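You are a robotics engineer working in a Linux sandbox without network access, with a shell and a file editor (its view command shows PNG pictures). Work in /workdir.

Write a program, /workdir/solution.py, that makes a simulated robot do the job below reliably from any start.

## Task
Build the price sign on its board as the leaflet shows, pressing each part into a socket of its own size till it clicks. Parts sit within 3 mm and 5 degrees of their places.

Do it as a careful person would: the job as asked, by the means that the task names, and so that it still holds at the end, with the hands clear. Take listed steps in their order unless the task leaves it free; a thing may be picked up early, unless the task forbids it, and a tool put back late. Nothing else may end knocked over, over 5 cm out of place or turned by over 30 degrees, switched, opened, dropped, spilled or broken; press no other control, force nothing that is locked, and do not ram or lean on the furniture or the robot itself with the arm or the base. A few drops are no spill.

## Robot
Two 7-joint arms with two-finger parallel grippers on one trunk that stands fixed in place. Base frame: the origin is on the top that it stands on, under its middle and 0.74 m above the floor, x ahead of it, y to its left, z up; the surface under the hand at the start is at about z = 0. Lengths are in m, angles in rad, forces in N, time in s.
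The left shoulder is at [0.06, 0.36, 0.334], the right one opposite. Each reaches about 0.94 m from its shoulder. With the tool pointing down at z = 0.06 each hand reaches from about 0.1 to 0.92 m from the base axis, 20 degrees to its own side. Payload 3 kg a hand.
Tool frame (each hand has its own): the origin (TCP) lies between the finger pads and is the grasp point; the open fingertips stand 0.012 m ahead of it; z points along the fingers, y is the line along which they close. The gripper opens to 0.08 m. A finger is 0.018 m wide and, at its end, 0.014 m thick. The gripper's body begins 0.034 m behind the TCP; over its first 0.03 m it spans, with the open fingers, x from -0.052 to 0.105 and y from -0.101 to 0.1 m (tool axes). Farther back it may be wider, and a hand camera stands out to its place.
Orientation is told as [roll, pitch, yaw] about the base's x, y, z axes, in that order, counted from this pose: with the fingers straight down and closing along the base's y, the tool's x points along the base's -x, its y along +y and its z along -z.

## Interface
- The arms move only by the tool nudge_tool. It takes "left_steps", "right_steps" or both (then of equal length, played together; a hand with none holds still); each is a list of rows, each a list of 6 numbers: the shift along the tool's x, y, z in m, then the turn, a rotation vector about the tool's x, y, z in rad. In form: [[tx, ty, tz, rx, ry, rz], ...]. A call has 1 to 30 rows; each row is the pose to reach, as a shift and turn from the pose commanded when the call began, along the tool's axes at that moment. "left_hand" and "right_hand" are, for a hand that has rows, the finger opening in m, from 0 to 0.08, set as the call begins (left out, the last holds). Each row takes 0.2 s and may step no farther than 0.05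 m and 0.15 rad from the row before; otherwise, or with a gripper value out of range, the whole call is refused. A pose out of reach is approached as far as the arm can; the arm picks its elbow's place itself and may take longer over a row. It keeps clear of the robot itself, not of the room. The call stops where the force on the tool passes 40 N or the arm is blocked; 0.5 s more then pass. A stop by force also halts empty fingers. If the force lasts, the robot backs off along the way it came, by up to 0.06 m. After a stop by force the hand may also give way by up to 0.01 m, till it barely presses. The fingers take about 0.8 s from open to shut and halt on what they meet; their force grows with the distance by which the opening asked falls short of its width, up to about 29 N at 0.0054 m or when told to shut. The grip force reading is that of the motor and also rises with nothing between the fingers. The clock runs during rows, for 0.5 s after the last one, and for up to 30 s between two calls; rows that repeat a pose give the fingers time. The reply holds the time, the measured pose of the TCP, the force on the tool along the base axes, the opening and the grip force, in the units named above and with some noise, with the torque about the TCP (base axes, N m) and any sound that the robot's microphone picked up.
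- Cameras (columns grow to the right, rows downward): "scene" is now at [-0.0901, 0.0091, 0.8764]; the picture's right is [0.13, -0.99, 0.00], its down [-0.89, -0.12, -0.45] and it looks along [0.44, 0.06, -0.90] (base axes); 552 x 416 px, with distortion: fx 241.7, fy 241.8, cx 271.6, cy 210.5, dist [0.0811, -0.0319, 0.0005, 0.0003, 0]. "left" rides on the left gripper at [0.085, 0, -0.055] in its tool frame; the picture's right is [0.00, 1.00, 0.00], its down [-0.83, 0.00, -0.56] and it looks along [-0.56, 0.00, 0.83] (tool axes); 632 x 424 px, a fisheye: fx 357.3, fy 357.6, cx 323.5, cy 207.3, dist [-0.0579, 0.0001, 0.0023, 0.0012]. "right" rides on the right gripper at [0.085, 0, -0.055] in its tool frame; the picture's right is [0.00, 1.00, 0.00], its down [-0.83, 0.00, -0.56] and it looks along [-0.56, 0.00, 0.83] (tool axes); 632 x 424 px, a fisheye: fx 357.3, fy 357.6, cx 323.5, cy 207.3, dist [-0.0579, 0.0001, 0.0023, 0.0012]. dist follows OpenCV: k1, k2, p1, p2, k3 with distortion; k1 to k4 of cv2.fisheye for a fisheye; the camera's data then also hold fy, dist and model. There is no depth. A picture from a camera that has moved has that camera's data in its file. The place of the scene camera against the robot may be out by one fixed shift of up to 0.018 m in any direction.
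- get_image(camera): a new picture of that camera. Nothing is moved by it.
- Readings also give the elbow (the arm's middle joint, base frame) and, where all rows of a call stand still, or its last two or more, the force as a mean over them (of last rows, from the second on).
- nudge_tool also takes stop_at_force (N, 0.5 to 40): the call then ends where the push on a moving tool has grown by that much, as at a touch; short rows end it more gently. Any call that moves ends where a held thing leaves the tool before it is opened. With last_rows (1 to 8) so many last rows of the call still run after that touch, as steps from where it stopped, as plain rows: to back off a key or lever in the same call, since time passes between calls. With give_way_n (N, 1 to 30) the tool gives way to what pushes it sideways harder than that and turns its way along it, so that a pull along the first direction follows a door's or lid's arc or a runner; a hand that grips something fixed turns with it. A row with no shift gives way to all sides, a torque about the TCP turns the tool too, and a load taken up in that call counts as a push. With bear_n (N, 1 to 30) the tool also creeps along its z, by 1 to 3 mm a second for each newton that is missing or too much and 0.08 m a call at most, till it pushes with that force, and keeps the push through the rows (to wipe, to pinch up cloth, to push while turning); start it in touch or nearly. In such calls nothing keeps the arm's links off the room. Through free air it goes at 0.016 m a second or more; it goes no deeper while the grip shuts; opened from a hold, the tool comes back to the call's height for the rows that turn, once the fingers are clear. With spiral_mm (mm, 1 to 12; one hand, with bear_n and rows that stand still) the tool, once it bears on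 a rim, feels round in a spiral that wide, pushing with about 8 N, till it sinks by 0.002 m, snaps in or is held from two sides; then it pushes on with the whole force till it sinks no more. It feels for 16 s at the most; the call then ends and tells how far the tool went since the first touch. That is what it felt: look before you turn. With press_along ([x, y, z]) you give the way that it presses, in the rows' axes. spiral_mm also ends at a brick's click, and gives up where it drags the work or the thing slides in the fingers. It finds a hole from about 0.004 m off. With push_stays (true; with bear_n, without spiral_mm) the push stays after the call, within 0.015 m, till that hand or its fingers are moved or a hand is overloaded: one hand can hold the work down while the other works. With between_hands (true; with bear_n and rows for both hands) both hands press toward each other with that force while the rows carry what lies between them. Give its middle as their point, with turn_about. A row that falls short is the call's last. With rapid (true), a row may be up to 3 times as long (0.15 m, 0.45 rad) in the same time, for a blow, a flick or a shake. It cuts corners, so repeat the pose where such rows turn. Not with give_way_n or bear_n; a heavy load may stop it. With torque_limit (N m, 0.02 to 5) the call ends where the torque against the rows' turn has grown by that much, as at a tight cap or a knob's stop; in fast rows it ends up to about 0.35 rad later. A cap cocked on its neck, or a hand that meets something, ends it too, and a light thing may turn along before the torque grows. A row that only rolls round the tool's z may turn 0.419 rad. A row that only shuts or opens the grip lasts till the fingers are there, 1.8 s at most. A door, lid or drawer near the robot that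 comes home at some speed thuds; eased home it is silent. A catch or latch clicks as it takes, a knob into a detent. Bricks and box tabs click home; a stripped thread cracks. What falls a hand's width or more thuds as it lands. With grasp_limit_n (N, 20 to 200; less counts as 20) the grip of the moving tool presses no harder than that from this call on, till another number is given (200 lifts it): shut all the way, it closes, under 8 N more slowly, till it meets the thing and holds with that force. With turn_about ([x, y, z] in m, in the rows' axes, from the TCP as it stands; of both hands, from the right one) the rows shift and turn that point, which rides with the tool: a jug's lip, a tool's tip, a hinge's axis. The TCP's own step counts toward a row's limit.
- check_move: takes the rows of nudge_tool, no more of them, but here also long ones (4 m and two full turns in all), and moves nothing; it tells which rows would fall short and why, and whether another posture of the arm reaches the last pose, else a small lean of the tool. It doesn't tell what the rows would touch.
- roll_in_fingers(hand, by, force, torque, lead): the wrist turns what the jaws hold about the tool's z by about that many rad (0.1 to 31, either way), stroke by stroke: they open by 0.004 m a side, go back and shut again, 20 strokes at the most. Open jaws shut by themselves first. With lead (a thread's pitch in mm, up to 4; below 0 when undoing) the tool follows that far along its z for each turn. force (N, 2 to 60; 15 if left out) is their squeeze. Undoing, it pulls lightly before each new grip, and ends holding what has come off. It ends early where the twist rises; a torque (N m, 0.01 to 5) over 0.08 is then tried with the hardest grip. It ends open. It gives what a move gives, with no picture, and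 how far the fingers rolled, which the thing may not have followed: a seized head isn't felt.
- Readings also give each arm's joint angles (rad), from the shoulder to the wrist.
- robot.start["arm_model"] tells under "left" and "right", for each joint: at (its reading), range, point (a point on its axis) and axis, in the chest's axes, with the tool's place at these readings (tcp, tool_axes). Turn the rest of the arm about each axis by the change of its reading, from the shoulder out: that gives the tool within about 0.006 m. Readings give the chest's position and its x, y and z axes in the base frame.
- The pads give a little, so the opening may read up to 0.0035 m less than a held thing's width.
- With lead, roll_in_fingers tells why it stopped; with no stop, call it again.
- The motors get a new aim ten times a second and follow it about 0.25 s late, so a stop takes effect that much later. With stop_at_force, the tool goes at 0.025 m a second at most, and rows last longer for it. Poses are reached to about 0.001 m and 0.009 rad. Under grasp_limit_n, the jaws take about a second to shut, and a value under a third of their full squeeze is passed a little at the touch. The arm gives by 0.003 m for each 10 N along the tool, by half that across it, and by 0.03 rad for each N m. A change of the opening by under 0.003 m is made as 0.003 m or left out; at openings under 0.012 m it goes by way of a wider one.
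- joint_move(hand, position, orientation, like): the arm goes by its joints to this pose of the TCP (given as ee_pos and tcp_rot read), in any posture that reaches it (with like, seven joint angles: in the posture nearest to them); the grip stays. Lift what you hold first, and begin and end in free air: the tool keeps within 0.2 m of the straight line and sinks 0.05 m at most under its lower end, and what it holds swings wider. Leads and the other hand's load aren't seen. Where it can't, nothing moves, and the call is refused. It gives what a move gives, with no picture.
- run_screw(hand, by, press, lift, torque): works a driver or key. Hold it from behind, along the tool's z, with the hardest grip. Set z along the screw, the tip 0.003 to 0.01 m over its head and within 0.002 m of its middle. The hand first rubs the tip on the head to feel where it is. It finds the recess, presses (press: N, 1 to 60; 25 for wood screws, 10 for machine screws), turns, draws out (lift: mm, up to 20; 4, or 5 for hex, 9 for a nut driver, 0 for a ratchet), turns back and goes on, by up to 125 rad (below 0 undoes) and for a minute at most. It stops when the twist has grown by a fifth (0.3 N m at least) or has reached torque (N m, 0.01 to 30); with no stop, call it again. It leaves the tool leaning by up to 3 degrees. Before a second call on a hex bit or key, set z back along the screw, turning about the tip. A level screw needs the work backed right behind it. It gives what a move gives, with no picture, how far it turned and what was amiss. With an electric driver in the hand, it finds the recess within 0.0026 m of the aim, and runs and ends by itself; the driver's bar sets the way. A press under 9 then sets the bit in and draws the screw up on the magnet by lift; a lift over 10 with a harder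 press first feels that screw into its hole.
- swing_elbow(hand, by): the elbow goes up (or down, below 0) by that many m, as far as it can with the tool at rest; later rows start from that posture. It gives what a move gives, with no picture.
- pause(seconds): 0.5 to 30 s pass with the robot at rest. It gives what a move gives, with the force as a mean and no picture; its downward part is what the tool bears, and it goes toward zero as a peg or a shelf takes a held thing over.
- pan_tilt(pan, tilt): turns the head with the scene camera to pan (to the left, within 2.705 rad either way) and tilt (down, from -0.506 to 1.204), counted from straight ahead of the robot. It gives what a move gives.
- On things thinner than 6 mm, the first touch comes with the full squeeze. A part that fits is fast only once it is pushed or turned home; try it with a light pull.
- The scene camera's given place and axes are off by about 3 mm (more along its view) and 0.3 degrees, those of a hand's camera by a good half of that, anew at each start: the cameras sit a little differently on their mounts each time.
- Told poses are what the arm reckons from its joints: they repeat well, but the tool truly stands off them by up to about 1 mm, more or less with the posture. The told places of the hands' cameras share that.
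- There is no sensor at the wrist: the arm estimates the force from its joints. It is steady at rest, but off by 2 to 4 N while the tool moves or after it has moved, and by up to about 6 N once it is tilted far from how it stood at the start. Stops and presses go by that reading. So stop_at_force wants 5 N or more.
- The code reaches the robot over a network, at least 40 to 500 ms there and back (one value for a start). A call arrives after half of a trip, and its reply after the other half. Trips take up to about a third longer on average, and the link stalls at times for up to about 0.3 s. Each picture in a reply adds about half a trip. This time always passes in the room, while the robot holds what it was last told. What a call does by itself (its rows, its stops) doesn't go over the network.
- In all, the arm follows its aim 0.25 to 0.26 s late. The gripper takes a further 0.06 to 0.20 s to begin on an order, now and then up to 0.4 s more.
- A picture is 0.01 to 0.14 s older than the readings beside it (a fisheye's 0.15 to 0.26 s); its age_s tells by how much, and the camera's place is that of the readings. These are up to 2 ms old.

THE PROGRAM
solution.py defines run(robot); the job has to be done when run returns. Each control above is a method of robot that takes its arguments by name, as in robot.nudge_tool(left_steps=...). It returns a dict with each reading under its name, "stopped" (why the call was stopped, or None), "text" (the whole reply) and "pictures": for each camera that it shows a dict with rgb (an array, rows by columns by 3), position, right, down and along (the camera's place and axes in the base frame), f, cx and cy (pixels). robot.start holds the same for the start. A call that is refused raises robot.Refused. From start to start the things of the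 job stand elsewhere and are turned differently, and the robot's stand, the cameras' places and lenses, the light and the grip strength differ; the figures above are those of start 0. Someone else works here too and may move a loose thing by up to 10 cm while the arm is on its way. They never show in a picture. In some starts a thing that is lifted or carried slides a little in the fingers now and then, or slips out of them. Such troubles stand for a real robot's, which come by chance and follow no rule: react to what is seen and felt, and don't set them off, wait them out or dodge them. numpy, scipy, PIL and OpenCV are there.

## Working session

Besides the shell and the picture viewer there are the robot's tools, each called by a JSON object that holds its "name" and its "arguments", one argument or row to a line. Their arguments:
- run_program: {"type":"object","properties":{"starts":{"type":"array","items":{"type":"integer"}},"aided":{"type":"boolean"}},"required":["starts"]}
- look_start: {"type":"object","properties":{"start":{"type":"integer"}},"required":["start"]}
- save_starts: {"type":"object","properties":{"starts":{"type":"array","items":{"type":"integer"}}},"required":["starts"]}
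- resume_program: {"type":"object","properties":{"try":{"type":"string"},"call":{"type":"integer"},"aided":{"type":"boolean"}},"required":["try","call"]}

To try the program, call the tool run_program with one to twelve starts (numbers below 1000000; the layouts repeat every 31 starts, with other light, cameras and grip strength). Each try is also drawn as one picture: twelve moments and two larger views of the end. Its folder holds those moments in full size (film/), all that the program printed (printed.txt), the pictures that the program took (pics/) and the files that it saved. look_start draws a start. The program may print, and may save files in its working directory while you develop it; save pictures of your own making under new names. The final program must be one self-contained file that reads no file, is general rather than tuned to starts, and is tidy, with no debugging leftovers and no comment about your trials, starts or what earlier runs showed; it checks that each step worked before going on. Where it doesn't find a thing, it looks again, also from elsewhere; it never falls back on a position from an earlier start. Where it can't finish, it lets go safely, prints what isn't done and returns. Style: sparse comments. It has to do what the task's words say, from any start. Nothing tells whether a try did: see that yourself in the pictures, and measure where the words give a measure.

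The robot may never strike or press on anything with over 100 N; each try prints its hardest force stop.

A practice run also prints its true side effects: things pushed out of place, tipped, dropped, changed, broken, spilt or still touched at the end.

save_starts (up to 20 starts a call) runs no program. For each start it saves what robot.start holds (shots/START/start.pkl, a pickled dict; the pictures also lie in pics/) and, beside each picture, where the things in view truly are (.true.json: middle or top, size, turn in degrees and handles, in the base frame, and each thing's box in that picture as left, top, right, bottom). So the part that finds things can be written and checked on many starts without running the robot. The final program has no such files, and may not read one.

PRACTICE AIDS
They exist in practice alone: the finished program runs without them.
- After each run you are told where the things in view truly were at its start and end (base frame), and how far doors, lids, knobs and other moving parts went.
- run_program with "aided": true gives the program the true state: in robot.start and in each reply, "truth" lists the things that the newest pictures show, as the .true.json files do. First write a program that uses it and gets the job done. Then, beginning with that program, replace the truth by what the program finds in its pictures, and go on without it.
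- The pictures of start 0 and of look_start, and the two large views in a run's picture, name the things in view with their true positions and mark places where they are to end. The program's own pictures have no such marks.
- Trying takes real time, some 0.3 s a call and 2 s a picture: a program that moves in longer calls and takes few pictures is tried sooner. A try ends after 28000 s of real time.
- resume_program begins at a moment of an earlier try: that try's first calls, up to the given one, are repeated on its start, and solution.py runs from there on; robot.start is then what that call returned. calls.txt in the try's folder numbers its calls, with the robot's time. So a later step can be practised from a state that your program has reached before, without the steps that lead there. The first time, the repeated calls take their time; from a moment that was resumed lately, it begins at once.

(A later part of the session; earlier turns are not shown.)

```bash
cd /workdir; cat dev/show.py; cat runs/031_start84/printed.txt | head -40; python3 dev/show.py 031_start84 'fetch TROUBLE' 6 0 | cut -c1-220 | head -90
```

```text
import sys,re
f=sys.argv[1]; pat=sys.argv[2]; b=int(sys.argv[3]) if len(sys.argv)>3 else 0; a=int(sys.argv[4]) if len(sys.argv)>4 else 0
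L=[re.sub(r' +',' ',re.sub(r'stops so far: \d+, the hardest at \d+ N','',l.rstrip())) for l in open(f'/workdir/runs/{f}/log.txt')]
L=[re.sub(r"'orientation': \[[^\]]*\]|'press_along': \[[^\]]*\]|'hand': |'position': |_tool",'',l) for l in L]
if re.fullmatch(r'\d+-\d+',pat):
    lo,hi=map(int,pat.split('-')); n=0
    for l in L:
        m=re.match(r'(\d+) \[',l); n=int(m[1]) if m else n
        if lo<=n<=hi: print(l[:420])
else:
    last=-9
    for i,l in enumerate(L):
        if re.search(pat,l):
            if i-b>last+1 and (a or b): print('--')
            for j in range(max(i-b,last+1),min(i+a+1,len(L))): print(L[j][:420]); last=j
Trying again: the long red bar is not where it was
Trying again: the blue driver is not in its socket
Trying again: the visor slipped out
Trying again: the fingers did not get hold of the visor
Trying again: the fingers did not get hold of the visor
Trying again: the fingers did not get hold of the visor
Trying again: the fingers did not get hold of the visor
Trying again: the fingers did not get hold of the visor
Trying again: the fingers did not get hold of the visor
Trying again: the fingers did not get hold of the visor
Trying again: the fingers did not get hold of the visor
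Trying again: the fingers did not get hold of the visor
The sign is built.
--
 # note (0.3s) | loose 1 strays 9
 # find_fallen (3.0s) 4 views visor/0 [419.53 455.09 15.15] 114 s=1.05 [113.72 15.37 101.92] socket False
656 [1773] joint_move {'left', [0.4103, 0.4727, 0.0872], 'like': [1.99, -1.21, -1.68, -2.56, -1.44, 1.59, -0.6], } -> t=1160.2 p=[410.6 472.4 86.6] q=[ 2. -1.14 -1.69 -2.56 -1.41 1.65 -0.61] F=[-0.7, 0.3, 0.7] w=0.08 g=0
657 [1774] nudge {'left_steps': '3 rows to [0. 0. 0. 0. 0. 0.]', 'left_hand': 0.021} -> t=1162.1 p=[410.6 472.3 86.6] q=[ 2. -1.14 -1.69 -2.56 -1.41 1.65 -0.61] F=[-0.7, 0.4, 0.7] w=0.0211 g=0.1
658 [1777] nudge {'left_steps': '3 rows to [-0.34 0.14 57.67 1.67 -0.95 1.01]', 'stop_at_force': 7} -> t=1165.0 p=[406.7 458.2 43. ] q=[ 2.01 -1.16 -1.82 -2.56 -1.52 1.71 -0.59] F=[1.1, 2.3, 2.3] w=0.0213 g=0.5 stopped i
659 [1778] nudge {'left_steps': '2 rows to [ 0.58 0.21 -46.02 -2.47 0.4 -1.89]'} -> t=1166.1 p=[409.8 472.6 86.8] q=[ 1.99 -1.14 -1.69 -2.56 -1.41 1.65 -0.61] F=[0.0, -0.5, 0.8] w=0.0211 g=0.0
 # fetch TROUBLE ('the fingers did not get hold of the visor', array([0.42, 0.46, 0.02]))
--
 # note (0.3s) | loose 1 strays 9
 # find_fallen (2.9s) 4 views visor/0 [420.99 455.29 17.19] 119 s=0.86 [118.55 14.85 95.07] socket False
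671 [1824] joint_move {'left', [0.403, 0.4667, 0.0876], 'like': [1.98, 0.66, -1.31, -2.75, 0.87, 2.62, 0.95], } -> t=1197.3 p=[402.8 466.7 87.8] q=[ 1.98 0.64 -1.31 -2.75 0.85 2.62 0.96] F=[0.0, 2.4, 0.0] w=0.08 g=0.1
672 [1825] nudge {'left_steps': '3 rows to [0. 0. 0. 0. 0. 0.]', 'left_hand': 0.021} -> t=1199.2 p=[402.9 466.6 87.7] q=[ 1.98 0.64 -1.31 -2.75 0.85 2.62 0.96] F=[0.0, 2.5, 0.0] w=0.0217 g=0.1
673 [1829] nudge {'left_steps': '3 rows to [-0.02 0.29 57.21 -2.6 -2.14 -0.34]', 'stop_at_force': 7} -> t=1202.2 p=[405.2 454.2 41. ] q=[ 1.68 0.65 -1. -2.71 0.99 2.77 0.85] F=[0.2, 1.2, 2.4] w=0.0219 g=0.2 stopped in ro
674 [1830] nudge {'left_steps': '3 rows to [ -0.17 -0.45 -48.5 2.51 -1.82 2.11]'} -> t=1203.5 p=[401.8 466.4 87.1] q=[ 1.98 0.63 -1.3 -2.76 0.83 2.64 0.98] F=[-0.2, 0.4, 0.8] w=0.0217 g=0.1
 # fetch TROUBLE ('the fingers did not get hold of the visor', array([0.42, 0.46, 0.02]))
--
 # find_fallen (2.8s) 4 views visor/0 [419.69 455.59 16.14] 112 s=1.09 [112.13 16.7 108.09] socket False
686 [1874] joint_move {'left', [0.5199, 0.6183, 0.2094], 'like': [1.18, 0.16, -0.65, -2.24, 0.04, 2.33, 0.54], } -> t=1230.4 p=[520.1 618.2 209.3] q=[ 1.12 0.15 -0.6 -2.24 0.03 2.32 0.55] F=[-1.3, 0.2, 0.9] w=0.0794 g=0.
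687 [1876] joint_move {'left', [0.4182, 0.4787, 0.0893], 'like': [1.84, 0.76, -1.27, -2.54, 0.65, 2.26, 1.2], } -> t=1232.4 p=[417.8 478.1 88.9] q=[ 1.83 0.74 -1.26 -2.54 0.63 2.28 1.22] F=[-0.5, 0.5, -0.1] w=0.0794 g=0.
688 [1878] nudge {'left_steps': '3 rows to [0. 0. 0. 0. 0. 0.]', 'left_hand': 0.021} -> t=1234.9 p=[418.4 479. 89.3] q=[ 1.83 0.74 -1.26 -2.54 0.62 2.27 1.22] F=[-0.6, 0.6, 0.7] w=0.0213 g=0.0
689 [1880] nudge {'left_steps': '3 rows to [-0.25 -0.29 60.54 0.39 -0.66 2.77]', 'stop_at_force': 7} -> t=1237.9 p=[408.7 460.1 45.2] q=[ 1.7 0.77 -1.1 -2.57 0.72 2.4 1.16] F=[0.0, 0.8, 2.6] w=0.0213 g=0.1 stopped in row
690 [1882] nudge {'left_steps': '3 rows to [ 0.16 0.4 -48.13 0.29 1.25 0.6 ]'} -> t=1239.2 p=[417.7 478.3 88.8] q=[ 1.82 0.73 -1.26 -2.54 0.61 2.28 1.23] F=[-0.1, -1.3, 0.6] w=0.0213 g=0.0
 # fetch TROUBLE ('the fingers did not get hold of the visor', array([0.42, 0.46, 0.02]))
--
 # note (0.3s) | loose 1 strays 9
 # find_fallen (3.3s) 4 views visor/0 [419.24 455.92 16.22] 113 s=0.99 [113.07 15.87 106.71] socket False
702 [1925] joint_move {'left', [0.4069, 0.5066, 0.0916], 'like': [0.86, 0.26, -0.23, -2.49, -0.64, 2.16, -0.85], } -> t=1267.5 p=[406.5 506.7 91.7] q=[ 0.83 0.26 -0.2 -2.49 -0.65 2.15 -0.84] F=[1.4, -0.5, 2.5] w=0.08 g=0
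703 [1926] nudge {'left_steps': '3 rows to [0. 0. 0. 0. 0. 0.]', 'left_hand': 0.021} -> t=1269.4 p=[406.6 506.4 91.9] q=[ 0.83 0.25 -0.2 -2.49 -0.64 2.16 -0.85] F=[0.2, 0.5, 2.1] w=0.0217 g=0.0
704 [1929] nudge {'left_steps': '4 rows to [ 0.04 -0.12 74.26 -4.03 3.06 0.06]', 'stop_at_force': 7} -> t=1273.0 p=[407. 464.8 45.3] q=[ 0.78 0.36 -0.25 -2.53 -0.75 2.3 -0.79] F=[-0.5, 0.3, 1.8] w=0.0217 g=0.0 stopped in
705 [1931] nudge {'left_steps': '3 rows to [ -0.01 0.59 -62.52 3.77 2.26 2.53]'} -> t=1274.3 p=[406.3 506.2 92.1] q=[ 0.81 0.25 -0.19 -2.49 -0.65 2.15 -0.85] F=[-1.3, -0.5, 0.5] w=0.0217 g=0.1
 # fetch TROUBLE ('the fingers did not get hold of the visor', array([0.42, 0.46, 0.02]))
--
 # note (0.3s) | loose 2 strays 4
 # find_fallen (2.9s) 4 views visor/0 [420.2 451.98 17.55] 110 s=0.93 [110.21 14.93 100.19] socket False
717 [1974] joint_move {'left', [0.4172, 0.4477, 0.0916], 'like': [-1.37, 0.82, 1.37, -2.62, -1.01, 2.24, -0.98], } -> t=1302.6 p=[417.1 447.8 91.9] q=[-1.37 0.8 1.37 -2.62 -0.98 2.27 -1. ] F=[0.0, -0.3, -0.1] w=0.0794 g=
718 [1976] nudge {'left_steps': '3 rows to [0. 0. 0. 0. 0. 0.]', 'left_hand': 0.021} -> t=1304.7 p=[417.2 447.8 91.8] q=[-1.37 0.8 1.37 -2.62 -0.98 2.27 -1. ] F=[0.0, -0.3, -0.1] w=0.0213 g=0.0
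719 [1979] nudge {'left_steps': '3 rows to [ 0.22 -0.05 56.5 0.75 2.32 1.55]', 'stop_at_force': 7} -> t=1307.6 p=[408. 450.8 46.1] q=[-1.23 0.81 1.17 -2.62 -1.11 2.37 -0.93] F=[-2.0, 1.3, 0.3] w=0.0213 g=0.1 stopped in r
720 [1980] nudge {'left_steps': '2 rows to [ -0.74 0.16 -46.79 -0.4 -1.46 -3.27]'} -> t=1308.7 p=[416.1 448.2 92.3] q=[-1.37 0.77 1.37 -2.63 -0.96 2.28 -1.01] F=[-0.7, 1.2, -0.3] w=0.0213 g=0.1
 # fetch TROUBLE ('the fingers did not get hold of the visor', array([0.42, 0.45, 0.02]))
--
 # note (0.3s) visor/0 [415.66 466.6 5.67] -61 s=0.36 | loose 2 strays 4
 # find_fallen (2.9s) 4 views visor/0 [421.5 454.71 16.45] 117 s=0.89 [117.28 11.3 104.23] socket False
733 [2028] joint_move {'left', [0.426, 0.4481, 0.0917], 'like': [0.82, 0.17, -0.59, -2.6, 0.36, 2.42, 1.07], } -> t=1341.1 p=[425.9 447.7 91.7] q=[ 0.79 0.16 -0.57 -2.6 0.35 2.42 1.08] F=[-0.3, 0.8, 1.4] w=0.08 g=0.1
734 [2029] nudge {'left_steps': '3 rows to [0. 0. 0. 0. 0. 0.]', 'left_hand': 0.021} -> t=1343.2 p=[425.9 447.7 91.7] q=[ 0.79 0.16 -0.57 -2.6 0.35 2.42 1.08] F=[-0.3, 0.7, 1.5] w=0.0217 g=0.1
735 [2032] nudge {'left_steps': '3 rows to [ 0.3 0.49 57.78 -3.07 -0.98 0.59]', 'stop_at_force': 7} -> t=1346.2 p=[413.1 452.5 47.8] q=[ 0.75 0.29 -0.47 -2.61 0.52 2.53 0.97] F=[-0.4, 1.2, 2.3] w=0.0219 g=0.2 stopped in 
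736 [2034] nudge {'left_steps': '2 rows to [ -0.74 -1.02 -45.96 6.62 2.42 1.41]'} -> t=1347.3 p=[425.4 447.1 91.1] q=[ 0.78 0.16 -0.56 -2.6 0.35 2.42 1.09] F=[-0.9, 0.8, 0.4] w=0.0217 g=0.0
 # fetch TROUBLE ('the fingers did not get hold of the visor', array([0.42, 0.45, 0.02]))
--
 # note (0.3s) visor/0 [415.46 465.91 5.67] -60 s=0.40 | loose 2 strays 4
 # find_fallen (2.9s) 4 views visor/0 [421.42 456.1 15.62] 116 s=1.04 [116.04 15.27 99.67] socket False
748 [2072] joint_move {'left', [0.3976, 0.4989, 0.0896], 'like': [-1.03, -0.87, 1.9, -2.65, 0.43, 2.47, 1.53], } -> t=1376.8 p=[397.4 499.1 89.5] q=[-1.03 -0.87 1.9 -2.65 0.44 2.46 1.52] F=[0.6, 0.1, 2.4] w=0.08 g=0.0
749 [2074] nudge {'left_steps': '3 rows to [0. 0. 0. 0. 0. 0.]', 'left_hand': 0.021} -> t=1378.5 p=[397.5 499.1 89.6] q=[-1.03 -0.87 1.9 -2.65 0.44 2.46 1.51] F=[0.6, 0.1, 2.3] w=0.0213 g=0.1
750 [2076] nudge {'left_steps': '3 rows to [-0.28 0.07 71.31 -1.22 -1.58 0.73]', 'stop_at_force': 7} -> t=1382.0 p=[405.7 462.1 43.2] q=[-1.24 -0.9 2.09 -2.66 0.51 2.65 1.47] F=[-0.6, 2.4, 3.4] w=0.0213 g=0.1 stopped in 
751 [2077] nudge {'left_steps': '3 rows to [ 0.31 -0.43 -59.84 3.22 -1.63 1.96]'} -> t=1383.3 p=[397.2 498.9 88.8] q=[-1.02 -0.88 1.9 -2.65 0.45 2.46 1.52] F=[0.2, -1.4, 1.3] w=0.0213 g=0.0
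 # fetch TROUBLE ('the fingers did not get hold of the visor', array([0.42, 0.46, 0.02]))
--
 # note (0.3s) | loose 1 strays 9
 # find_fallen (2.9s) 4 views visor/0 [422.02 452.73 18.03] 114 s=1.03 [114.4 12.14 101.03] socket False
763 [2110] joint_move {'left', [0.4031, 0.4917, 0.0925], 'like': [0.13, 0.18, 0.42, -2.59, -0.87, 2.23, -0.73], } -> t=1411.8 p=[402.8 492. 93. ] q=[ 0.13 0.18 0.43 -2.59 -0.87 2.23 -0.73] F=[0.1, -0.4, 0.9] w=0.0796 g=0
764 [2111] nudge {'left_steps': '3 rows to [0. 0. 0. 0. 0. 0.]', 'left_hand': 0.021} -> t=1413.7 p=[402.9 492. 92.5] q=[ 0.13 0.18 0.43 -2.59 -0.87 2.23 -0.72] F=[0.2, -0.3, 1.1] w=0.0213 g=0.1
765 [2113] nudge {'left_steps': '3 rows to [ 0.19 0.13 68.72 -3.2 -1.32 2.86]', 'stop_at_force': 7} -> t=1417.2 p=[407.7 457.2 44.4] q=[ 0.1 0.32 0.33 -2.58 -1.07 2.31 -0.61] F=[0.0, 1.0, 1.9] w=0.0213 g=0.0 stopped in r
766 [2114] nudge {'left_steps': '3 rows to [ 0.64 0.92 -59.96 7.82 2.24 -9.62]'} -> t=1418.5 p=[402.3 491.7 93.4] q=[ 0.13 0.18 0.42 -2.6 -0.87 2.23 -0.73] F=[0.1, 0.0, 2.4] w=0.0213 g=0.0
 # fetch TROUBLE ('the fingers did not get hold of the visor', array([0.42, 0.45, 0.02]))
--
 # find_fallen (2.9s) 4 views visor/0 [421.54 456.41 16.77] 116 s=0.92 [115.69 14.1 105.19] socket False
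778 [2150] joint_move {'left', [0.4575, 0.3817, 0.1683], 'like': [-0.97, 0.25, 1.0, -2.32, -0.12, 1.9, 1.5], } -> t=1447.4 p=[457.3 382.5 168.5] q=[-1. 0.26 1.03 -2.32 -0.13 1.9 1.52] F=[-0.5, 0.3, 0.2] w=0.0798 g=0.1
779 [2152] joint_move {'left', [0.4058, 0.4961, 0.0835], 'like': [-0.41, 0.23, 0.81, -2.6, -0.62, 2.38, 2.1], } -> t=1449.3 p=[405.4 496.4 83.1] q=[-0.36 0.22 0.76 -2.6 -0.61 2.39 2.1 ] F=[-0.8, 0.0, 1.0] w=0.0798 g=0.1
780 [2154] nudge {'left_steps': '3 rows to [0. 0. 0. 0. 0. 0.]', 'left_hand': 0.021} -> t=1451.6 p=[405.6 496.2 83. ] q=[-0.36 0.23 0.76 -2.6 -0.61 2.39 2.1 ] F=[-0.6, 0.0, 1.1] w=0.0207 g=0.0
781 [2156] nudge {'left_steps': '3 rows to [-0.15 0.27 58.3 -4.28 3.4 -2.55]', 'stop_at_force': 7} -> t=1454.7 p=[400.1 480.8 37.8] q=[-0.3 0.36 0.62 -2.59 -0.82 2.46 2.23] F=[-0.3, 1.6, 2.9] w=0.0207 g=0.2 stopped in ro
782 [2157] nudge {'left_steps': '3 rows to [ 0.5 -0.96 -48.19 7.73 -6.96 4.91]'} -> t=1456.0 p=[404.6 496.2 83. ] q=[-0.34 0.22 0.74 -2.6 -0.6 2.39 2.09] F=[-0.9, 0.4, 1.8] w=0.0207 g=0.0
 # fetch TROUBLE ('the fingers did not get hold of the visor', array([0.42, 0.46, 0.02]))
```

```bash
cd /workdir; cat dev/pics.py; ls runs/031_start84 | sed -n '1,400p' | awk -F_ '{print}' | grep -E 'v06[4-9]|v07[0-9]|v08' | tr '\n' ' '; python3 dev/show.py 031_start84 783-830 | cut -c1-230 | grep -v joint_move | head -50
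```

```text
from common import *
ims=[]
for a in sys.argv[1:]:
    if '_' in a: run=a; continue
    v,d=dview(vfile(run,int(a))); im=(255*(v.rgb/255)**0.8).astype(np.uint8).copy(); cv2.putText(im,a,(5,20),0,0.7,(255,255,0),2); ims.append(im)
n=3 if len(ims)>4 else 2
while len(ims)%n: ims.append(ims[0]*0)
cv2.imwrite('/workdir/dev/m0.png',np.vstack([np.hstack(ims[i:i+n]) for i in range(0,len(ims),n)])[...,::-1])
v0647_look.pkl v0649_look.pkl v0651_look.pkl v0653_look.pkl v0655_look.pkl v0662_look.pkl v0664_look.pkl v0666_look.pkl v0668_look.pkl v0670_look.pkl v0677_look.pkl v0679_look.pkl v0681_look.pkl v0683_look.pkl v0685_look.pkl v0693_look.pkl v0695_look.pkl v0697_look.pkl v0699_look.pkl v0701_look.pkl v0708_look.pkl v0710_look.pkl v0712_look.pkl v0714_look.pkl v0716_look.pkl v0724_look.pkl v0726_look.pkl v0728_look.pkl v0730_look.pkl v0732_look.pkl v0739_look.pkl v0741_look.pkl v0743_look.pkl v0745_look.pkl v0747_look.pkl v0754_look.pkl v0756_look.pkl v0758_look.pkl v0760_look.pkl v0762_look.pkl v0769_look.pkl v0771_look.pkl v0773_look.pkl v0775_look.pkl v0777_look.pkl v0785_look.pkl v0787_look.pkl v0789_look.pkl v0791_look.pkl v0793_look.pkl v0804_set_down.pkl v0807_look.pkl v0809_look.pkl v0811_look.pkl v0813_look.pkl v0815_look.pkl v0819_come_over.pkl v0827_hand_over.pkl v0836_inspect_load.pkl v0839_sight.pkl v0842_sight.pkl v0847_confirm.pkl v0851_come_over.pkl v0863_set_down.pkl v0867_come_over.pkl v0876_hand_over.pkl v0885_inspect_load.pkl v0890_sight.pkl v0893_sight.pkl v0898_confirm.pkl 784 [2163] nudge {'left_steps': '3 rows to [0. 0. 0. 0. 0. 0.]', 'left_hand': 0.08} -> t=1461.9 p=[458.8 400.7 204.8] q=[-1.26 0.73 1.37 -2.16 -0.33 1.58 0.39] F=[-1.1, -0.9, -1.0] w=0.08 g=0.1
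785 [2164] get_image {'camera': 'left'} ->
 # fit_board (0.2s) 0.78 n=1194 [ 0.38 -1.45 0.48 6.2 1.53 -1.79]
 # note (0.3s) | loose 1 strays 5
 # find_fallen (0.8s) 1 views visor/0 [427.41 447.36 27.12] 119 s=1.06 [118.85 1.81 112.88] socket False
787 [2170] get_image {'camera': 'left'} ->
 # fit_board (0.1s) 0.84 n=701 [-0.71 1.28 0.21 -1.95 7.6 0.19]
 # note (0.3s) | loose 1 strays 6
789 [2175] get_image {'camera': 'left'} ->
 # fit_board (0.2s) 0.81 n=909 [-0.27 -0.7 0.25 -0.01 4.87 -2.93]
 # note (0.3s) | loose 1 strays 7
791 [2180] get_image {'camera': 'left'} ->
 # fit_board (0.2s) 0.82 n=1020 [ 0.56 -0.37 1.29 -1.94 -4.02 3.38]
 # note (0.4s) | loose 1 strays 8
793 [2185] get_image {'camera': 'left'} ->
 # fit_board (0.1s) 0.82 n=708 [-0.01 1.15 0.15 -0.14 7.89 -0.05]
 # note (0.3s) | loose 1 strays 9
 # find_fallen (2.6s) 4 views visor/0 [422.74 460.16 22.39] 111 s=0.95 [110.89 15.65 70.19] socket False
795 [2201] nudge {'left_steps': '3 rows to [0. 0. 0. 0. 0. 0.]', 'left_hand': 0.06220182863308796} -> t=1490.1 p=[422.5 459.2 76.5] q=[-0.68 0.2 0.82 -2.77 -0.54 2.86 1.86] F=[-0.1, 0.1, 1.1] w=0.0619 g=0.0
796 [2203] nudge {'left_steps': '3 rows to [-0.22 0.01 54.91 -2. -0. -2.88]', 'stop_at_force': 7} -> t=1492.9 p=[422.6 459.2 21.6] q=[-0.36 0.4 0.42 -2.67 -0.95 2.95 2.18] F=[-0.6, 1.2, 1.9] w=0.0619 g=0.1
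797 [2205] nudge {'left_steps': '5 rows to [0. 0. 0. 0. 0. 0.]', 'left_hand': 0.0} -> t=1495.0 p=[422.6 459.1 21.7] q=[-0.36 0.39 0.42 -2.67 -0.95 2.95 2.18] F=[-0.4, 1.1, 2.0] w=0.0418 g=29.4
798 [2206] nudge {'left_steps': '1 rows to [ 0. -0.02 -8. 0. 0. 0. ]', 'stop_at_force': 6} -> t=1496.0 p=[422.7 459.1 29.4] q=[-0.39 0.37 0.46 -2.68 -0.91 2.93 2.14] F=[-1.2, -0.1, -0.8] w=0.0418 g=29.5
799 [2207] nudge {'left_steps': '2 rows to [ 0.2 -0.3 -47.1 0.02 0.02 8. ]'} -> t=1497.1 p=[421.9 458.2 76.9] q=[-0.65 0.18 0.79 -2.77 -0.52 2.88 1.84] F=[-0.8, 1.3, 0.4] w=0.0418 g=29.5
801 [2212] nudge {'left_steps': '3 rows to [ 0.69 0.27 54.64 -4.01 2.03 -6.99]', 'stop_at_force': 8} -> t=1502.4 p=[354.9 121.8 22.8] q=[-1.14 0.36 0.29 -2.69 -0.75 3. 1.08] F=[-0.3, 0.9, 0.9] w=0.0414 g=29.0
802 [2213] nudge {'left_steps': '3 rows to [0. 0. 0. 0. 0. 0.]', 'left_hand': 0.06220182863308796} -> t=1503.9 p=[354.8 121.9 22.8] q=[-1.14 0.36 0.29 -2.69 -0.76 3. 1.08] F=[-0.3, 0.8, 1.1] w=0.0623 g=0.0
803 [2214] nudge {'left_steps': '3 rows to [ -0. 0. -55. 0. 0. 0.]'} -> t=1505.3 p=[353.7 121.7 77.7] q=[-1.43 0.16 0.65 -2.77 -0.36 2.89 0.77] F=[-0.2, 0.2, 1.6] w=0.0623 g=0.1
804 [2216] get_image {'camera': 'left'} ->
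 # note (0.3s) visor/0 [353.32 125.89 5.67] -68 s=0.70 | loose 2 strays 4
 # set_down (0.4s) done
 # fetch (0.4s) done
 # rescue (6.5s) done
806 [2220] nudge {'left_steps': '3 rows to [0. 0. 0. 0. 0. 0.]', 'left_hand': 0.08} -> t=1510.7 p=[389. 340.4 213.9] q=[-0.53 -0.21 0.55 -2.57 -0.07 1.91 0.11] F=[0.2, 0.3, -0.3] w=0.08 g=0.1
807 [2222] get_image {'camera': 'left'} ->
 # fit_board (0.2s) 0.76 n=1043 [ 0.37 -1.61 0.41 4.59 -7.01 -0.62]
 # note (0.5s) visor/0 [184.04 203.01 5.67] -51 s=0.58; visor/0 [352.48 124.57 5.67] -69 s=0.78 | loose 2 strays 4
 # find_fallen (0.9s) 1 views visor/0 [183.1 212.25 16.62] -60 s=0.67 [-60.22 12.66 115.18] socket False
809 [2227] get_image {'camera': 'left'} ->
 # fit_board (0.1s) 0.76 n=339 [-0.32 0.29 -0.16 2.19 1.66 1.92]
 # note (0.4s) visor/0 [184.29 202.3 5.67] -50 s=0.72; visor/0 [352.86 125.01 5.67] -68 s=0.46 | loose 2 strays 4
811 [2230] get_image {'camera': 'left'} ->
 # fit_board (0.1s) 0.75 n=336 [ 0.34 0.05 0.08 0.83 1.28 -0.74]
 # note (0.5s) visor/0 [184.64 202.7 5.67] -50 s=0.74; visor/0 [352.94 125.04 5.67] -68 s=0.50 | loose 2 strays 4
813 [2234] get_image {'camera': 'left'} ->
 # fit_board (0.2s) 0.84 n=978 [-0.38 0.64 -0.55 -0.46 1.94 0.85]
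 # note (0.5s) visor/0 [183.84 202.88 5.67] -51 s=0.87; visor/0 [351.58 124.92 5.67] -67 s=0.84 | loose 2 strays 4
815 [2239] get_image {'camera': 'left'} ->
 # fit_board (0.2s) 0.88 n=995 [ 0.27 -0.35 0.05 1.94 0.93 -0.81]
 # note (0.3s) visor/0 [184.17 203.36 5.67] -51 s=0.79; visor/0 [352.07 124.91 5.67] -67 s=0.84 | loose 2 strays 4
 # seating_grips (0.1s) left [0.74]
 # seating_grips (0.0s) right [3.45, 3.45]
```

```bash
cd /workdir; cat src/d_things.py src/d_world.py
```

```text
# ---------------------------------------------------------------- the job's things
# A part's frame: origin under its black foot, x along its length, z up as it sits in its socket.

LYING, UPRIGHT, UPTURNED = range(3)
FOOT, RIM, BOARD = 6 * MM, 24 * MM, np.array([240, 195]) * MM


class Kind:
    def __init__(self, name, colour, size, foot, sockets, solids, waist=None):
        self.name, self.colour = name, colour
        self.length, self.width, self.height = np.array(size) * MM
        self.foot, self.finned = np.array(foot) * MM, waist is not None
        self.waist = waist * MM if self.finned else self.width
        self.shape = Shape([box(*foot, (0, 6), 'black')] + solids, MM)
        self.cloud = self.shape.surface(1600)
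        self.sockets = [pose([x * MM, y * MM, -FOOT]) @ spin('z', np.radians(a)) for x, y, a in sockets]
        self.middle = np.array([0, 0, self.height / 2])
        self.turns = [spin('z', a) for a in np.arange(0, 6, np.pi / 2 if size[0] == size[1] else np.pi)]
        lean = np.arctan2(self.width - self.waist, 2 * (self.height - 8.5 * MM))
        self.rests = [self.resting(spin('x', a)) for a in (np.pi / 2 + lean, 0, np.pi)[:2 if lean else 3]]
        self.blunt = len(self.shape.V) == 8 * len(self.shape.solids)

    def resting(self, T):
        """The same attitude, with the part on the ground and the middle of its main piece over the origin."""
        x, y, _ = apply(T, max(self.shape.solids, key=lambda s: np.ptp(s.V[:, 2])).V).mean(0)
        return shifted(T, [-x, -y, -apply(T, self.shape.V)[:, 2].min()])

    def attitude(self, T):
        return int(np.argmax([max(rest[2, :3] @ (T @ turn)[2, :3] for turn in self.turns) for rest in self.rests]))

    def put(self, T):
        """The pose at rest on the table that is nearest to this one."""
        rest = self.rests[self.attitude(T)]
        T = max((T @ turn for turn in self.turns), key=lambda S: rest[2, :3] @ S[2, :3])
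        return aimed(apply(T, inv(rest)[:3, 3]) * [1, 1, 0], UP, T[:3, 0]) @ rest

    def like(self, T, other):
        """Of the poses that look the same as T, the one nearest to the other."""
        return min((T @ turn for turn in self.turns), key=lambda S: turned(S, other))


def bar(name, colour, length, width, sockets):
    a, b = length / 2, width / 2
    head = prism([(a, 0), (a - b, b), (b - a, b), (-a, 0), (b - a, -b), (a - b, -b)], 'z', (6, 18), colour)
    return Kind(name, colour, (length, width, 18), (length - width - 2, width - 3), sockets, [head])


def digit(x, y, across, up):
    return ([(x, y + k * up, 0) for k in (-1, 0, 1)],
            [(x + i * across / 2, y + j * up / 2, 90) for i in (-1, 1) for j in (-1, 1)])


LARGE, SMALL = digit(-66, -14, 54, 68), digit(42, -29, 44, 54)
FIN = prism([(-38, 8.5), (-38, 30), (-28, 42), (28, 42), (38, 30), (38, 8.5)], 'y', (-2, 2), 'black')
# In the leaflet's order; sockets in mm and degrees from the board's middle.
KINDS = [bar('short red bar', 'red', 50, 14, LARGE[0]),
         bar('long red bar', 'red', 64, 14, LARGE[1]),
         bar('short green bar', 'green', 40, 12, SMALL[0]),
         bar('long green bar', 'green', 50, 12, SMALL[1]),
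         Kind('blue driver', 'blue', (44, 18, 20), (36, 14), [(101, -27, 90)],
              [box(43.4, 17.4, (6, 19.5), 'blue'), box(32, 14, (19.5, 20), 'metal')]),
         Kind('yellow dot', 'yellow', (14, 14, 18), (10, 10), [(-8, -82, 0)], [box(14, 14, (6, 18), 'yellow')]),
         Kind('visor', 'black', (76, 16, 42), (68, 12), [(-66, 84, 0), (42, 55, 0)],
              [box(76, 16, (6, 8.5), 'black'), FIN], waist=4)]


def rim_walls(kind, socket):
    for turn, (a, b) in zip(range(4), itertools.cycle([kind.foot / MM / 2 + 0.3, kind.foot[::-1] / MM / 2 + 0.3])):
        wall = prism([(a, 0), (a + 2, 0), (a + 2, 6), (a + 1.2, 6), (a, 4.8)], 'y', (-b - 2, b + 2), 'white')
        yield wall.moved(socket @ spin('z', turn * np.pi / 2))


# The board's frame lies at the top of its rims.
PLATE = box(*BOARD / MM, (-24, -6), 'board')
HANDLE = KINDS[3].sockets[1]
RIMS = [wall for kind in KINDS for socket in kind.sockets for wall in rim_walls(kind, socket)]

OCTAGON = np.array([(np.cos(a), np.sin(a)) for a in (np.arange(8) + 0.5) * np.pi / 4]) / np.cos(np.pi / 8)
MAST = [prism(OCTAGON * 51, 'z', (0, 66), 'hand'), box((-110, 74), 56, (84, 108), 'hand'),
        prism(OCTAGON * 17, 'z', (0, 900), 'hand').moved(pose([0, 0, 0.1]) @ spin('y', -0.24))]
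CIRCLE = np.array([(np.cos(a), np.sin(a)) for a in np.arange(16) * np.pi / 8])
FLANGE = [(-150, -75), (15, -94), (40, -65), (40, 65), (15, 94), (-150, 75)]
ARM_FEET = [solid.moved(pose([0.06, 0.36 * s, 0])) for s in (-1, 1)
            for solid in (prism(CIRCLE * 76, 'z', (0, 140), 'hand'), prism(FLANGE, 'z', (0, 20), 'hand'))]
# Points of the hand, and how far the robot keeps each from the axis of an arm's foot.
GUARDED = np.array([(0, 75, -55, 127), (0, -75, -55, 127), (88, 0, -72, 122), (5, 0, -61, 160),
                    (3, 60, -122, 136), (3, -60, -122, 136)]) * MM
# The leaflet's frame lies in the middle of its lower edge, x pointing to its back.
STAND = [(-2, 0), (146, 266), (195, 266), (195, 0)]
SURROUNDS = [box((208, 900), 4000, (0, 2000), 'white'), box(1600, (720, 2000), (0, 100), 'white'),
             box(1600, (-2000, -720), (0, 100), 'white')]
UNSEEN = [box((330, 900), 4000, (0, 280), 'white'), box((-50, 900), 4000, (0, 120), 'white'),
          box((745, 900), 4000, (0, 2000), 'white')]

LENS = aimed([0.085, 0, -0.055], [-0.085, 0, 0.125], [0, 1, 0])
PAD_OUTLINE = np.array([(-9.25, -4.6), (10.0, -4.6), (9.85, 9.27), (-8, 9.27)])
OPEN_PADS = Shape([prism(PAD_OUTLINE * k, 'y', (s * a, s * b), colour) for s in (-1, 1)
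                   for k, a, b, colour in ((1, 42.45, 48.65, 'pad'), (1.01, 39.95, 42.95, 'hand'))], 0.7 * MM)
PALM = [prism([(-24, -34), (24, -34), (32, -55), (32, -100), (-32, -100), (-32, -55)], 'y', (-101, 101), 'hand'),
        box((-52, -32), 28, (-66, -46), 'pad')]
STALK = [prism([(92, -38), (106, -59), (84, -74), (70, -53)], 'y', (-16, 16), 'pad'),
         prism([(30, -92), (30, -80), (76, -58), (80, -70)], 'y', (-7, 7), 'pad')]


def fingers(opening):
    out = []
    for s in (-1, 1):
        for yz, x, colour in (([(0, -4.6), (8.7, -4.6), (8.7, 12), (0, 12)], 9, 'pad'),
                              ([(8.7, -4.6), (15, -4.6), (13.5, 12), (8.7, 12)], 9, 'hand'),
                              ([(6, -4.6), (15, -4.6), (26, -22), (26, -34), (10, -34)], 10.5, 'hand')):
            out.append(prism([(s * (opening / MM / 2 + y), z) for y, z in yz], 'x', (-x, x), colour))
    return out


# ---------------------------------------------------------------- what is known of the table

class Bench:
    def __init__(self):
        self.board, self.leaflet, self.edge, self.stands = None, None, None, []
        self.loose, self.strays, self.seated = [], [], []
        self.rims = Shape(RIMS, 2 * MM, above=-3 * MM)
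        self.shape = self.rims

    def seat(self, kind, socket):
        self.seated.append((kind, socket))
        self.shape = self.rims.joined([(k.shape, S) for k, S in self.seated])

    def free_sockets(self, kind):
        return [S for S in kind.sockets if not any(S is other for _, other in self.seated)]

    def on_board(self, p, margin=0.0):
        return beyond(apply(inv(self.board), p), BOARD) < margin

    def furniture(self):
        if self.leaflet is None:
            return MAST + ARM_FEET + UNSEEN
        return MAST + ARM_FEET + self.stands + [s.moved(pose(self.leaflet[:3, 3])) for s in SURROUNDS]

    def things(self, without=None):
        out = self.furniture() + self.strays + [s for p in self.loose if p is not without for s in p.kind.shape.at(p.T)]
        if self.leaflet is not None:
            out += [PLATE.moved(self.board)] + [s for k, S in self.seated for s in k.shape.at(self.board @ S)[1:]]
            out += [box(*k.foot / MM + 5, (0, 6), 'white').moved(self.board @ S) for k in KINDS for S in k.sockets]
        return out

    def scenery(self, doubted):
        """What a camera should see, but for the parts in doubt."""
        rims = [s.moved(self.board) for kind in KINDS for S in self.free_sockets(kind) for s in rim_walls(kind, S)]
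        parts = [(k, self.board @ S) for k, S in self.seated] + [(p.kind, p.T) for p in self.loose if not doubted(p)]
        return MAST + ARM_FEET + self.stands + [PLATE.moved(self.board)] + rims + [s for k, T in parts for s in k.shape.at(T)]

    def clutter(self, without=None, give=0.0):
        return Clutter(self.things(without), give=give)

    def low_things(self, without=None):
        return Clutter([s for s in self.things(without) if s.V[:, 2].min() < 0.02], floor=-1.0)

    def airspace(self):
        """The clutter for long moves, which pass over all low things, known or not."""
        out = [s for s in self.things() if s.V[:, 2].max() > 0.04] + [box(4000, 4000, (0, 28), 'white')]
        return Clutter(out + ([] if self.leaflet is None else [box(*BOARD / MM, (-24, 14), 'white').moved(self.board)]))

    def fit_board(self, view, T, others=(), slack=4 * MM, reaches=(10, 6, 4, 2, 2)):
        return fit(view, self.shape, T, [slack, slack, slack / 2, slack * 2, slack * 2, slack * 8], view.solids + list(others), reaches)

    def find_board(self, views, P):
        """Search these views for the board; tells whether it was found."""
        best = Fit(None, 0.6, 0, None)
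        for guess in board_guesses(views, P, 1 - len(self.seated) / 18)[:3]:
            for view in sorted(views, key=lambda v: distance(v.eye, guess[:3, 3]))[:3]:
                for T in (guess, guess @ spin('z', np.pi)):
                    f = self.fit_board(view, T, reaches=(6, 4, 3, 2, 2))
                    best = f if f.score > best.score and f.count > 250 else best
        if best.T is not None:
            self.board = aimed([*best.T[:2, 3], RIM], UP, best.T[:3, 0])
        return best.T is not None

    def note(self, view, centre, radius):
        """Bring the list of loose parts up to date about this point. Returns those seen."""
        hidden = MAST + self.stands + [box(*BOARD / MM + 2, (-24, 0), 'white').moved(self.board)]
        blobs = Blobs(view, centre, radius, hidden)
        close = np.linalg.norm(view.eye - centre) < 0.33
        found = [(colour, points, blobs.identify(colour, points, self.loose)) for colour, points in blobs]
        seen = [p for _, _, p in found if p is not None and p.score > 0.35 and self.is_ours(middle(p))]

        def in_sight(P):
            return distance(P.mean(0), centre) < radius - 0.01 and view.shows(P, hidden).all()

        def gone(old):
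            there = any(c == old.kind.colour and distance(P.mean(0), middle(old)) < 0.02 for c, P, _ in found)
            return not there and in_sight(apply(old.T, old.kind.shape.V))

        self.loose = [old for old in self.loose if not gone(old)]
        for new in seen:
            self.add(new, 0.25 * close)
        if view.eye[2] > 0.2:
            odd = [P for colour, P, p in found if len(P) > (400 if colour == 'black' else 100)]
            self.strays = [s for s in self.strays if not in_sight(s.V * [1, 1, 0])] + [heap(P) for P in odd]
        self.strays = [s for s in self.strays if all(distance(s.V.mean(0), middle(p)) > p.kind.length / 2 + 0.015 for p in self.loose)]
        return seen

    def find_fallen(self, kind, views, trust, rng):
        """The part that best explains what is amiss in these views, and the free socket that it stands in; each may be None."""
        scenery = self.scenery(lambda p: p.kind.colour == kind.colour and p.score <= trust)
        traces = [Trace(view, kind, scenery, self.is_ours) for view in views]
        part = best_fit(traces, scenery, rng)
        rate, socket = max(((rating(traces, (self.board @ S)[None])[0], S) for S in self.free_sockets(kind)), key=lambda r: r[0])
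        return part, socket if part and rate > max(0.8 * part.score, 0.05) else None

    def behind(self, eye, P):
        """The share of these points that an eye sees against the dark board."""
        return np.isfinite(box(*BOARD / MM + 20, (-24, 12), 'board').moved(self.board).depth(eye, unit(P - eye))).mean()

    def is_ours(self, P, margin=0.0):
        """Which points lie over the table; the margin keeps off its back and off the next station on the right."""
        x, y, _ = np.moveaxis(apply(inv(self.leaflet), P), -1, 0)
        return (P[..., 0] > 0) & (x < 0.25 - margin) & (y > margin - 0.57) & (y < self.edge - 0.012)

    def fence(self, P):
        """How far these points lie inside the room from which a part would fall within reach."""
        x, y, z = apply(inv(self.leaflet), P).T
        return np.min([-0.07 - x, P[:, 0] - 0.15, self.edge - 0.13 - y, y + 0.42, 0.25 - z], axis=0)

    def add(self, new, bonus=1.0):
        reach = max(0.02, 0.45 * new.kind.length * new.kind.finned)
        same = [old for old in self.loose if distance(middle(old), middle(new)) < (reach if old.kind.colour == new.kind.colour else 0.01)]
        if all(new.score + bonus >= old.score for old in same):
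            self.forget(*same)
            self.loose.append(new)

    def forget(self, *parts):
        self.loose = [old for old in self.loose if not any(old is p for p in parts)]

    def stock(self, kind):
        """The likeliest loose parts of a kind, as many as are still wanted."""
        return sorted((p for p in self.loose if p.kind is kind), key=lambda p: -p.score)[:len(self.free_sockets(kind))]

    def lacks(self, kind, trust):
        return sum(p.score > trust for p in self.stock(kind)) < len(self.free_sockets(kind))


def heap(points):
    """A low box about points that show something unknown."""
    corners = cv2.boxPoints(cv2.minAreaRect(np.float32(points[:, :2] / MM)))
    return prism(corners.round(1).astype(float), 'z', (0, 30), 'white')
```

```bash
cd /workdir/dev; export OMP_NUM_THREADS=1; python3 pics.py 031_start84 647 649 651 653 655 785
```

```text
(no output)
```

View /workdir/dev/m0.png

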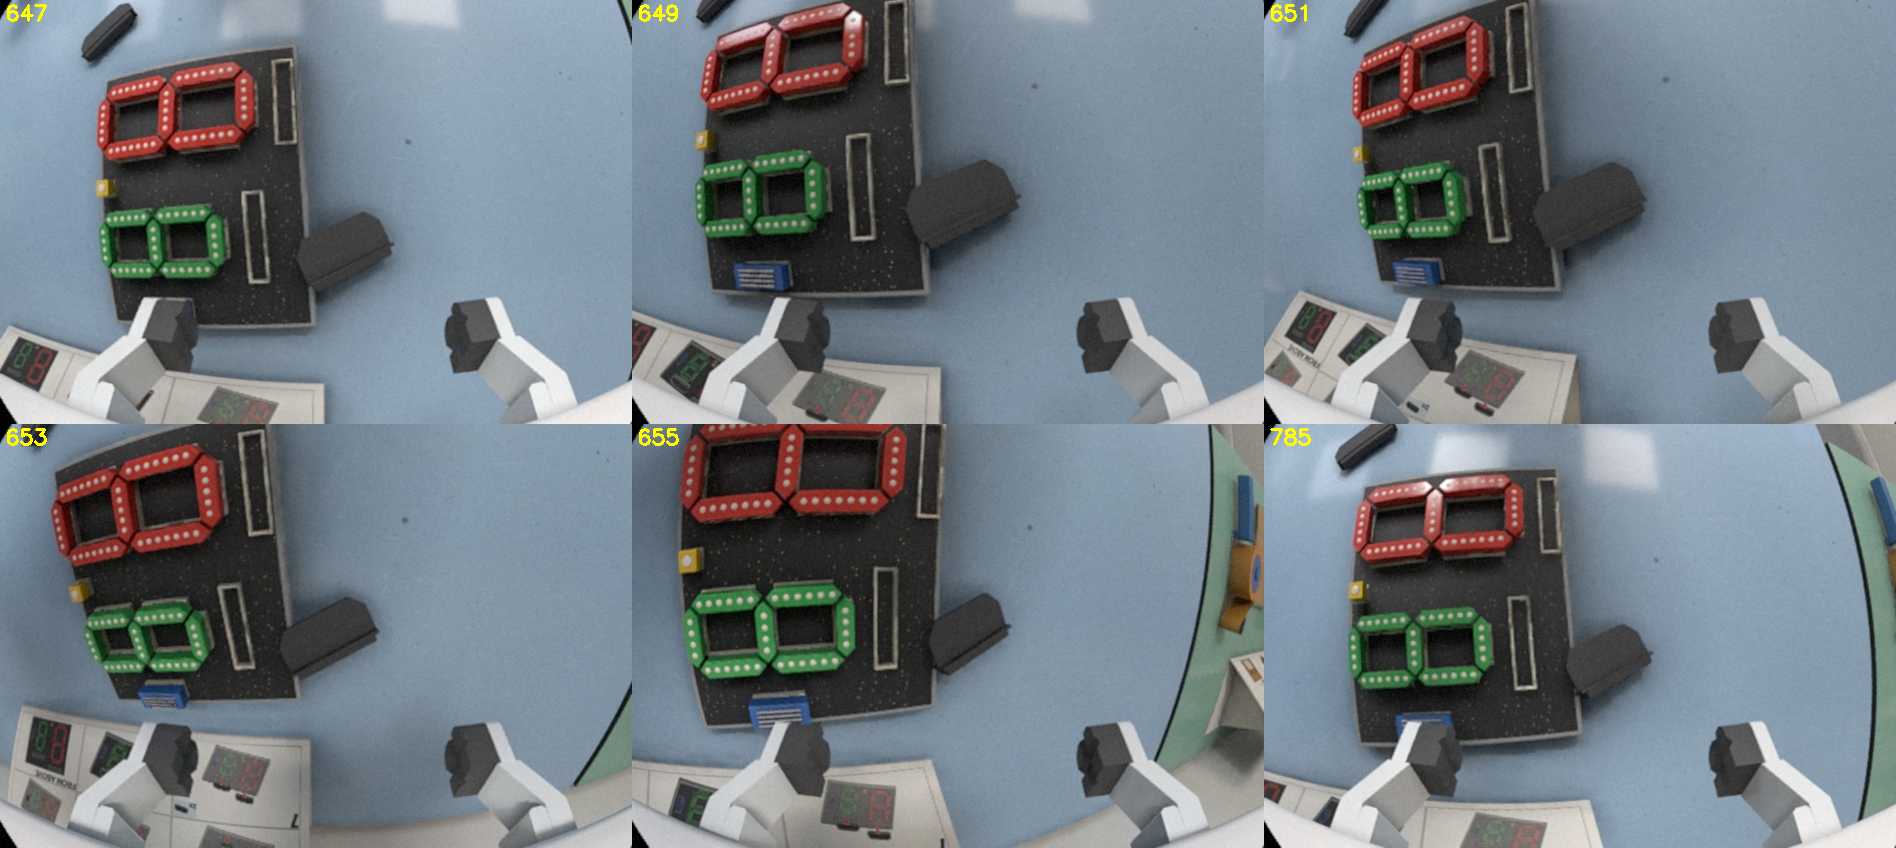

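```bash
cd /workdir; python3 dev/show.py 031_start84 'confirm TROUBLE' 26 0 | cut -c1-260
```

```text
(no output)
```

```bash
cd /workdir; for r in 74 79 87; do echo == $r; cat runs/031_start$r/printed.txt; python3 dev/show.py 031_start$r 'take TROUBLE' 9 0 | cut -c1-240; done
```

```text
== 74
Trying again: the short red bar is not where it was
Trying again: the fingers missed the short red bar
Trying again: the fingers missed the short red bar
Trying again: the fingers missed the short red bar
The sign is built.
== 79
Trying again: the fingers missed the short green bar
The sign is built.
== 87
Trying again: the long red bar is not where it was
Trying again: the fingers missed the yellow dot
The sign is built.
```

```bash
cd /workdir; grep -n TROUBLE runs/031_start{74,79,87}/log.txt | cut -c1-200; grep -n TROUBLE runs/031_start84/log.txt | head -6 | cut -c1-200; cat dev/debug.py
```

```text
runs/031_start74/log.txt:133:   # pick TROUBLE ('the short red bar is not where it was', array([0.36, 0.25, 0.01]))
runs/031_start74/log.txt:134:   # mount TROUBLE ('the short red bar is not where it was', array([0.36, 0.25, 0.01]))
runs/031_start74/log.txt:151:   # pick TROUBLE ('the fingers missed the short red bar', array([0.34, 0.18, 0.01]))
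runs/031_start74/log.txt:152:   # mount TROUBLE ('the fingers missed the short red bar', array([0.34, 0.18, 0.01]))
runs/031_start74/log.txt:167:   # pick TROUBLE ('the fingers missed the short red bar', array([0.33, 0.18, 0.02]))
runs/031_start74/log.txt:168:   # mount TROUBLE ('the fingers missed the short red bar', array([0.33, 0.18, 0.02]))
runs/031_start74/log.txt:184:   # pick TROUBLE ('the fingers missed the short red bar', array([0.34, 0.18, 0.01]))
runs/031_start74/log.txt:185:   # mount TROUBLE ('the fingers missed the short red bar', array([0.34, 0.18, 0.01]))
runs/031_start79/log.txt:539:   # pick TROUBLE ('the fingers missed the short green bar', array([ 0.15, -0.26,  0.02]))
runs/031_start79/log.txt:540:   # mount TROUBLE ('the fingers missed the short green bar', array([ 0.15, -0.26,  0.02]))
runs/031_start87/log.txt:336:   # pick TROUBLE ('the long red bar is not where it was', array([0.26, 0.33, 0.01]))
runs/031_start87/log.txt:337:   # mount TROUBLE ('the long red bar is not where it was', array([0.26, 0.33, 0.01]))
runs/031_start87/log.txt:838:   # pick TROUBLE ('the fingers missed the yellow dot', array([0.18, 0.4 , 0.02]))
runs/031_start87/log.txt:839:   # mount TROUBLE ('the fingers missed the yellow dot', array([0.18, 0.4 , 0.02]))
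228:   # pick TROUBLE ('the long red bar is not where it was', array([0.47, 0.64, 0.01]))
229:   # mount TROUBLE ('the long red bar is not where it was', array([0.47, 0.64, 0.01]))
863:   # insert TROUBLE ('the blue driver is not in its socket', array([0.47, 0.32, 0.02]))
864:   # mount TROUBLE ('the blue driver is not in its socket', array([0.47, 0.32, 0.02]))
1028:   # go TROUBLE ('the visor slipped out', array([0.38, 0.44, 0.  ]))
1029:   # hand_over TROUBLE ('the visor slipped out', array([0.38, 0.44, 0.  ]))


import traceback
_view, _n = Arm.view, [0]
def LOG(*a): print('   #', *a, file=ROBOT.log)
def view(self):
    v = _view(self); tag = sys._getframe(1).f_code.co_name
    pickle.dump(dict(truth=ROBOT.truth, pic=v.pic, T=v.T, tool=self.T, side=self.side, q={a.side: a.q for a in (self, self.other)},
                     tools={a.side: a.T for a in (self, self.other)}, opening={a.side: a.opening for a in (self, self.other)},
                     load={a.side: a.load and (KINDS.index(a.load.kind), a.load.T) for a in (self, self.other)}, board=JOB.bench.board,
                     seated=[(KINDS.index(k), S) for k, S in JOB.bench.seated], leaflet=JOB.bench.leaflet, edge=JOB.bench.edge, loose=[(KINDS.index(p.kind), p.T, p.score) for p in JOB.bench.loose]), open(f'v{ROBOT.n:04d}_{tag}.pkl', 'wb'))
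    return v
import sys
Arm.view = view
def wrap(owner, name, show):
    f = getattr(owner, name) if not isinstance(owner, dict) else owner[name]
    def g(*a, **k):
        t = time.process_time()
        try: r = f(*a, **k)
        except Trouble as e:
            LOG(name, 'TROUBLE', e.args); raise
        s = show(r, *a, **k)
        if s is not None: LOG(name, f'({time.process_time() - t:.1f}s)', s)
        return r
    if isinstance(owner, dict): owner[name] = g
    else: setattr(owner, name, g)
def mm(T): return untwist(T) * 1e3
def pp(p): return f'{p.kind.name}/{p.kind.attitude(p.T)} {middle(p) * 1e3} {np.degrees(np.arctan2(p.T[1, 0], p.T[0, 0])):.0f} s={p.score:.2f}'
wrap(Bench, 'note', lambda r, *a, **k: '; '.join(pp(p) for p in r) + f' | loose {len(a[0].loose)} strays {len(a[0].strays)}')
wrap(Bench, 'find_board', lambda r, b, *a: f'{r} {None if b.board is None else mm(b.board)}')
wrap(Bench, 'fit_board', lambda r, b, v, T, *a, **k: None if 'reaches' in k else f'{r.score:.2f} n={r.count} {mm(inv(T) @ r.T)}')
wrap(globals(), 'locate', lambda r, v, kind, T, *a: f'{r.score:.2f} n={r.count} {mm(inv(T) @ r.T)}')
wrap(Job, 'choose', lambda r, *a: f'==== {r.arm.side} cost {r.cost:.2f} {pp(r.part)} spot {None if r.spot is None else mm(r.spot)}')
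wrap(Job, 'seating_grips', lambda r, j, arm, *a: f'{arm.side} {[round(float(g.cost), 2) for g in r[::2]]}' if sys._getframe(3).f_code.co_name == 'mount' or sys._getframe(2).f_code.co_name == 'mount' else None)
wrap(Job, 'roomier_board', lambda r, *a: f'{r}')
wrap(Job, 'shift_board', lambda r, j, *a: f'{r} {j.board_shift * 1e3}')
wrap(Job, 'rescue', lambda r, *a: 'done')
wrap(Job, 'set_down', lambda r, *a: 'done')
wrap(Job, 'hand_over', lambda r, *a: 'done')
wrap(Job, 'insert', lambda r, *a: 'done')
wrap(Job, 'pick', lambda r, *a: 'done')
wrap(Job, 'go', lambda r, *a: None)
wrap(Bench, 'find_fallen', lambda r, b, k, views, *a: f'{len(views)} views {r[0] and pp(r[0])} {r[0] and np.degrees(Rotation.from_matrix(r[0].T[:3, :3]).as_euler("ZYX"))} socket {r[1] is not None}')
wrap(Job, 'press_top', lambda r, *a: f'{r}')
wrap(Job, 'find_board_again', lambda r, *a: 'done')
wrap(Arm, 'bear', lambda r, a, *x, **k: f'clicked {a.clicked}')
wrap(Job, 'meetings', lambda r, *a: f'{r and r.cost.min()}')
wrap(Job, 'proud', lambda r, *a: f'{r if r is None else round(r * 1e3, 2)}')
wrap(Job, 'mount', lambda r, *a: 'ok')
wrap(Job, 'survey', lambda r, j: f'{[(a.calibrated, mm(inv(LENS) @ a.mount)) for a in j.arms]} leaflet {mm(j.bench.leaflet)} ' + str([len([p for p in j.bench.loose if p.kind is k]) for k in KINDS]))
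_init = Job.__init__
def init(self, robot):
    global JOB
    JOB = self; _init(self, robot)
Job.__init__ = init
_run = run
def run(robot):
    global ROBOT
    ROBOT = Logged(robot)
    try: _run(ROBOT)
    except Exception:
        traceback.print_exc(file=ROBOT.log); raise
wrap(Job, 'fetch', lambda r, *a: 'done')
```

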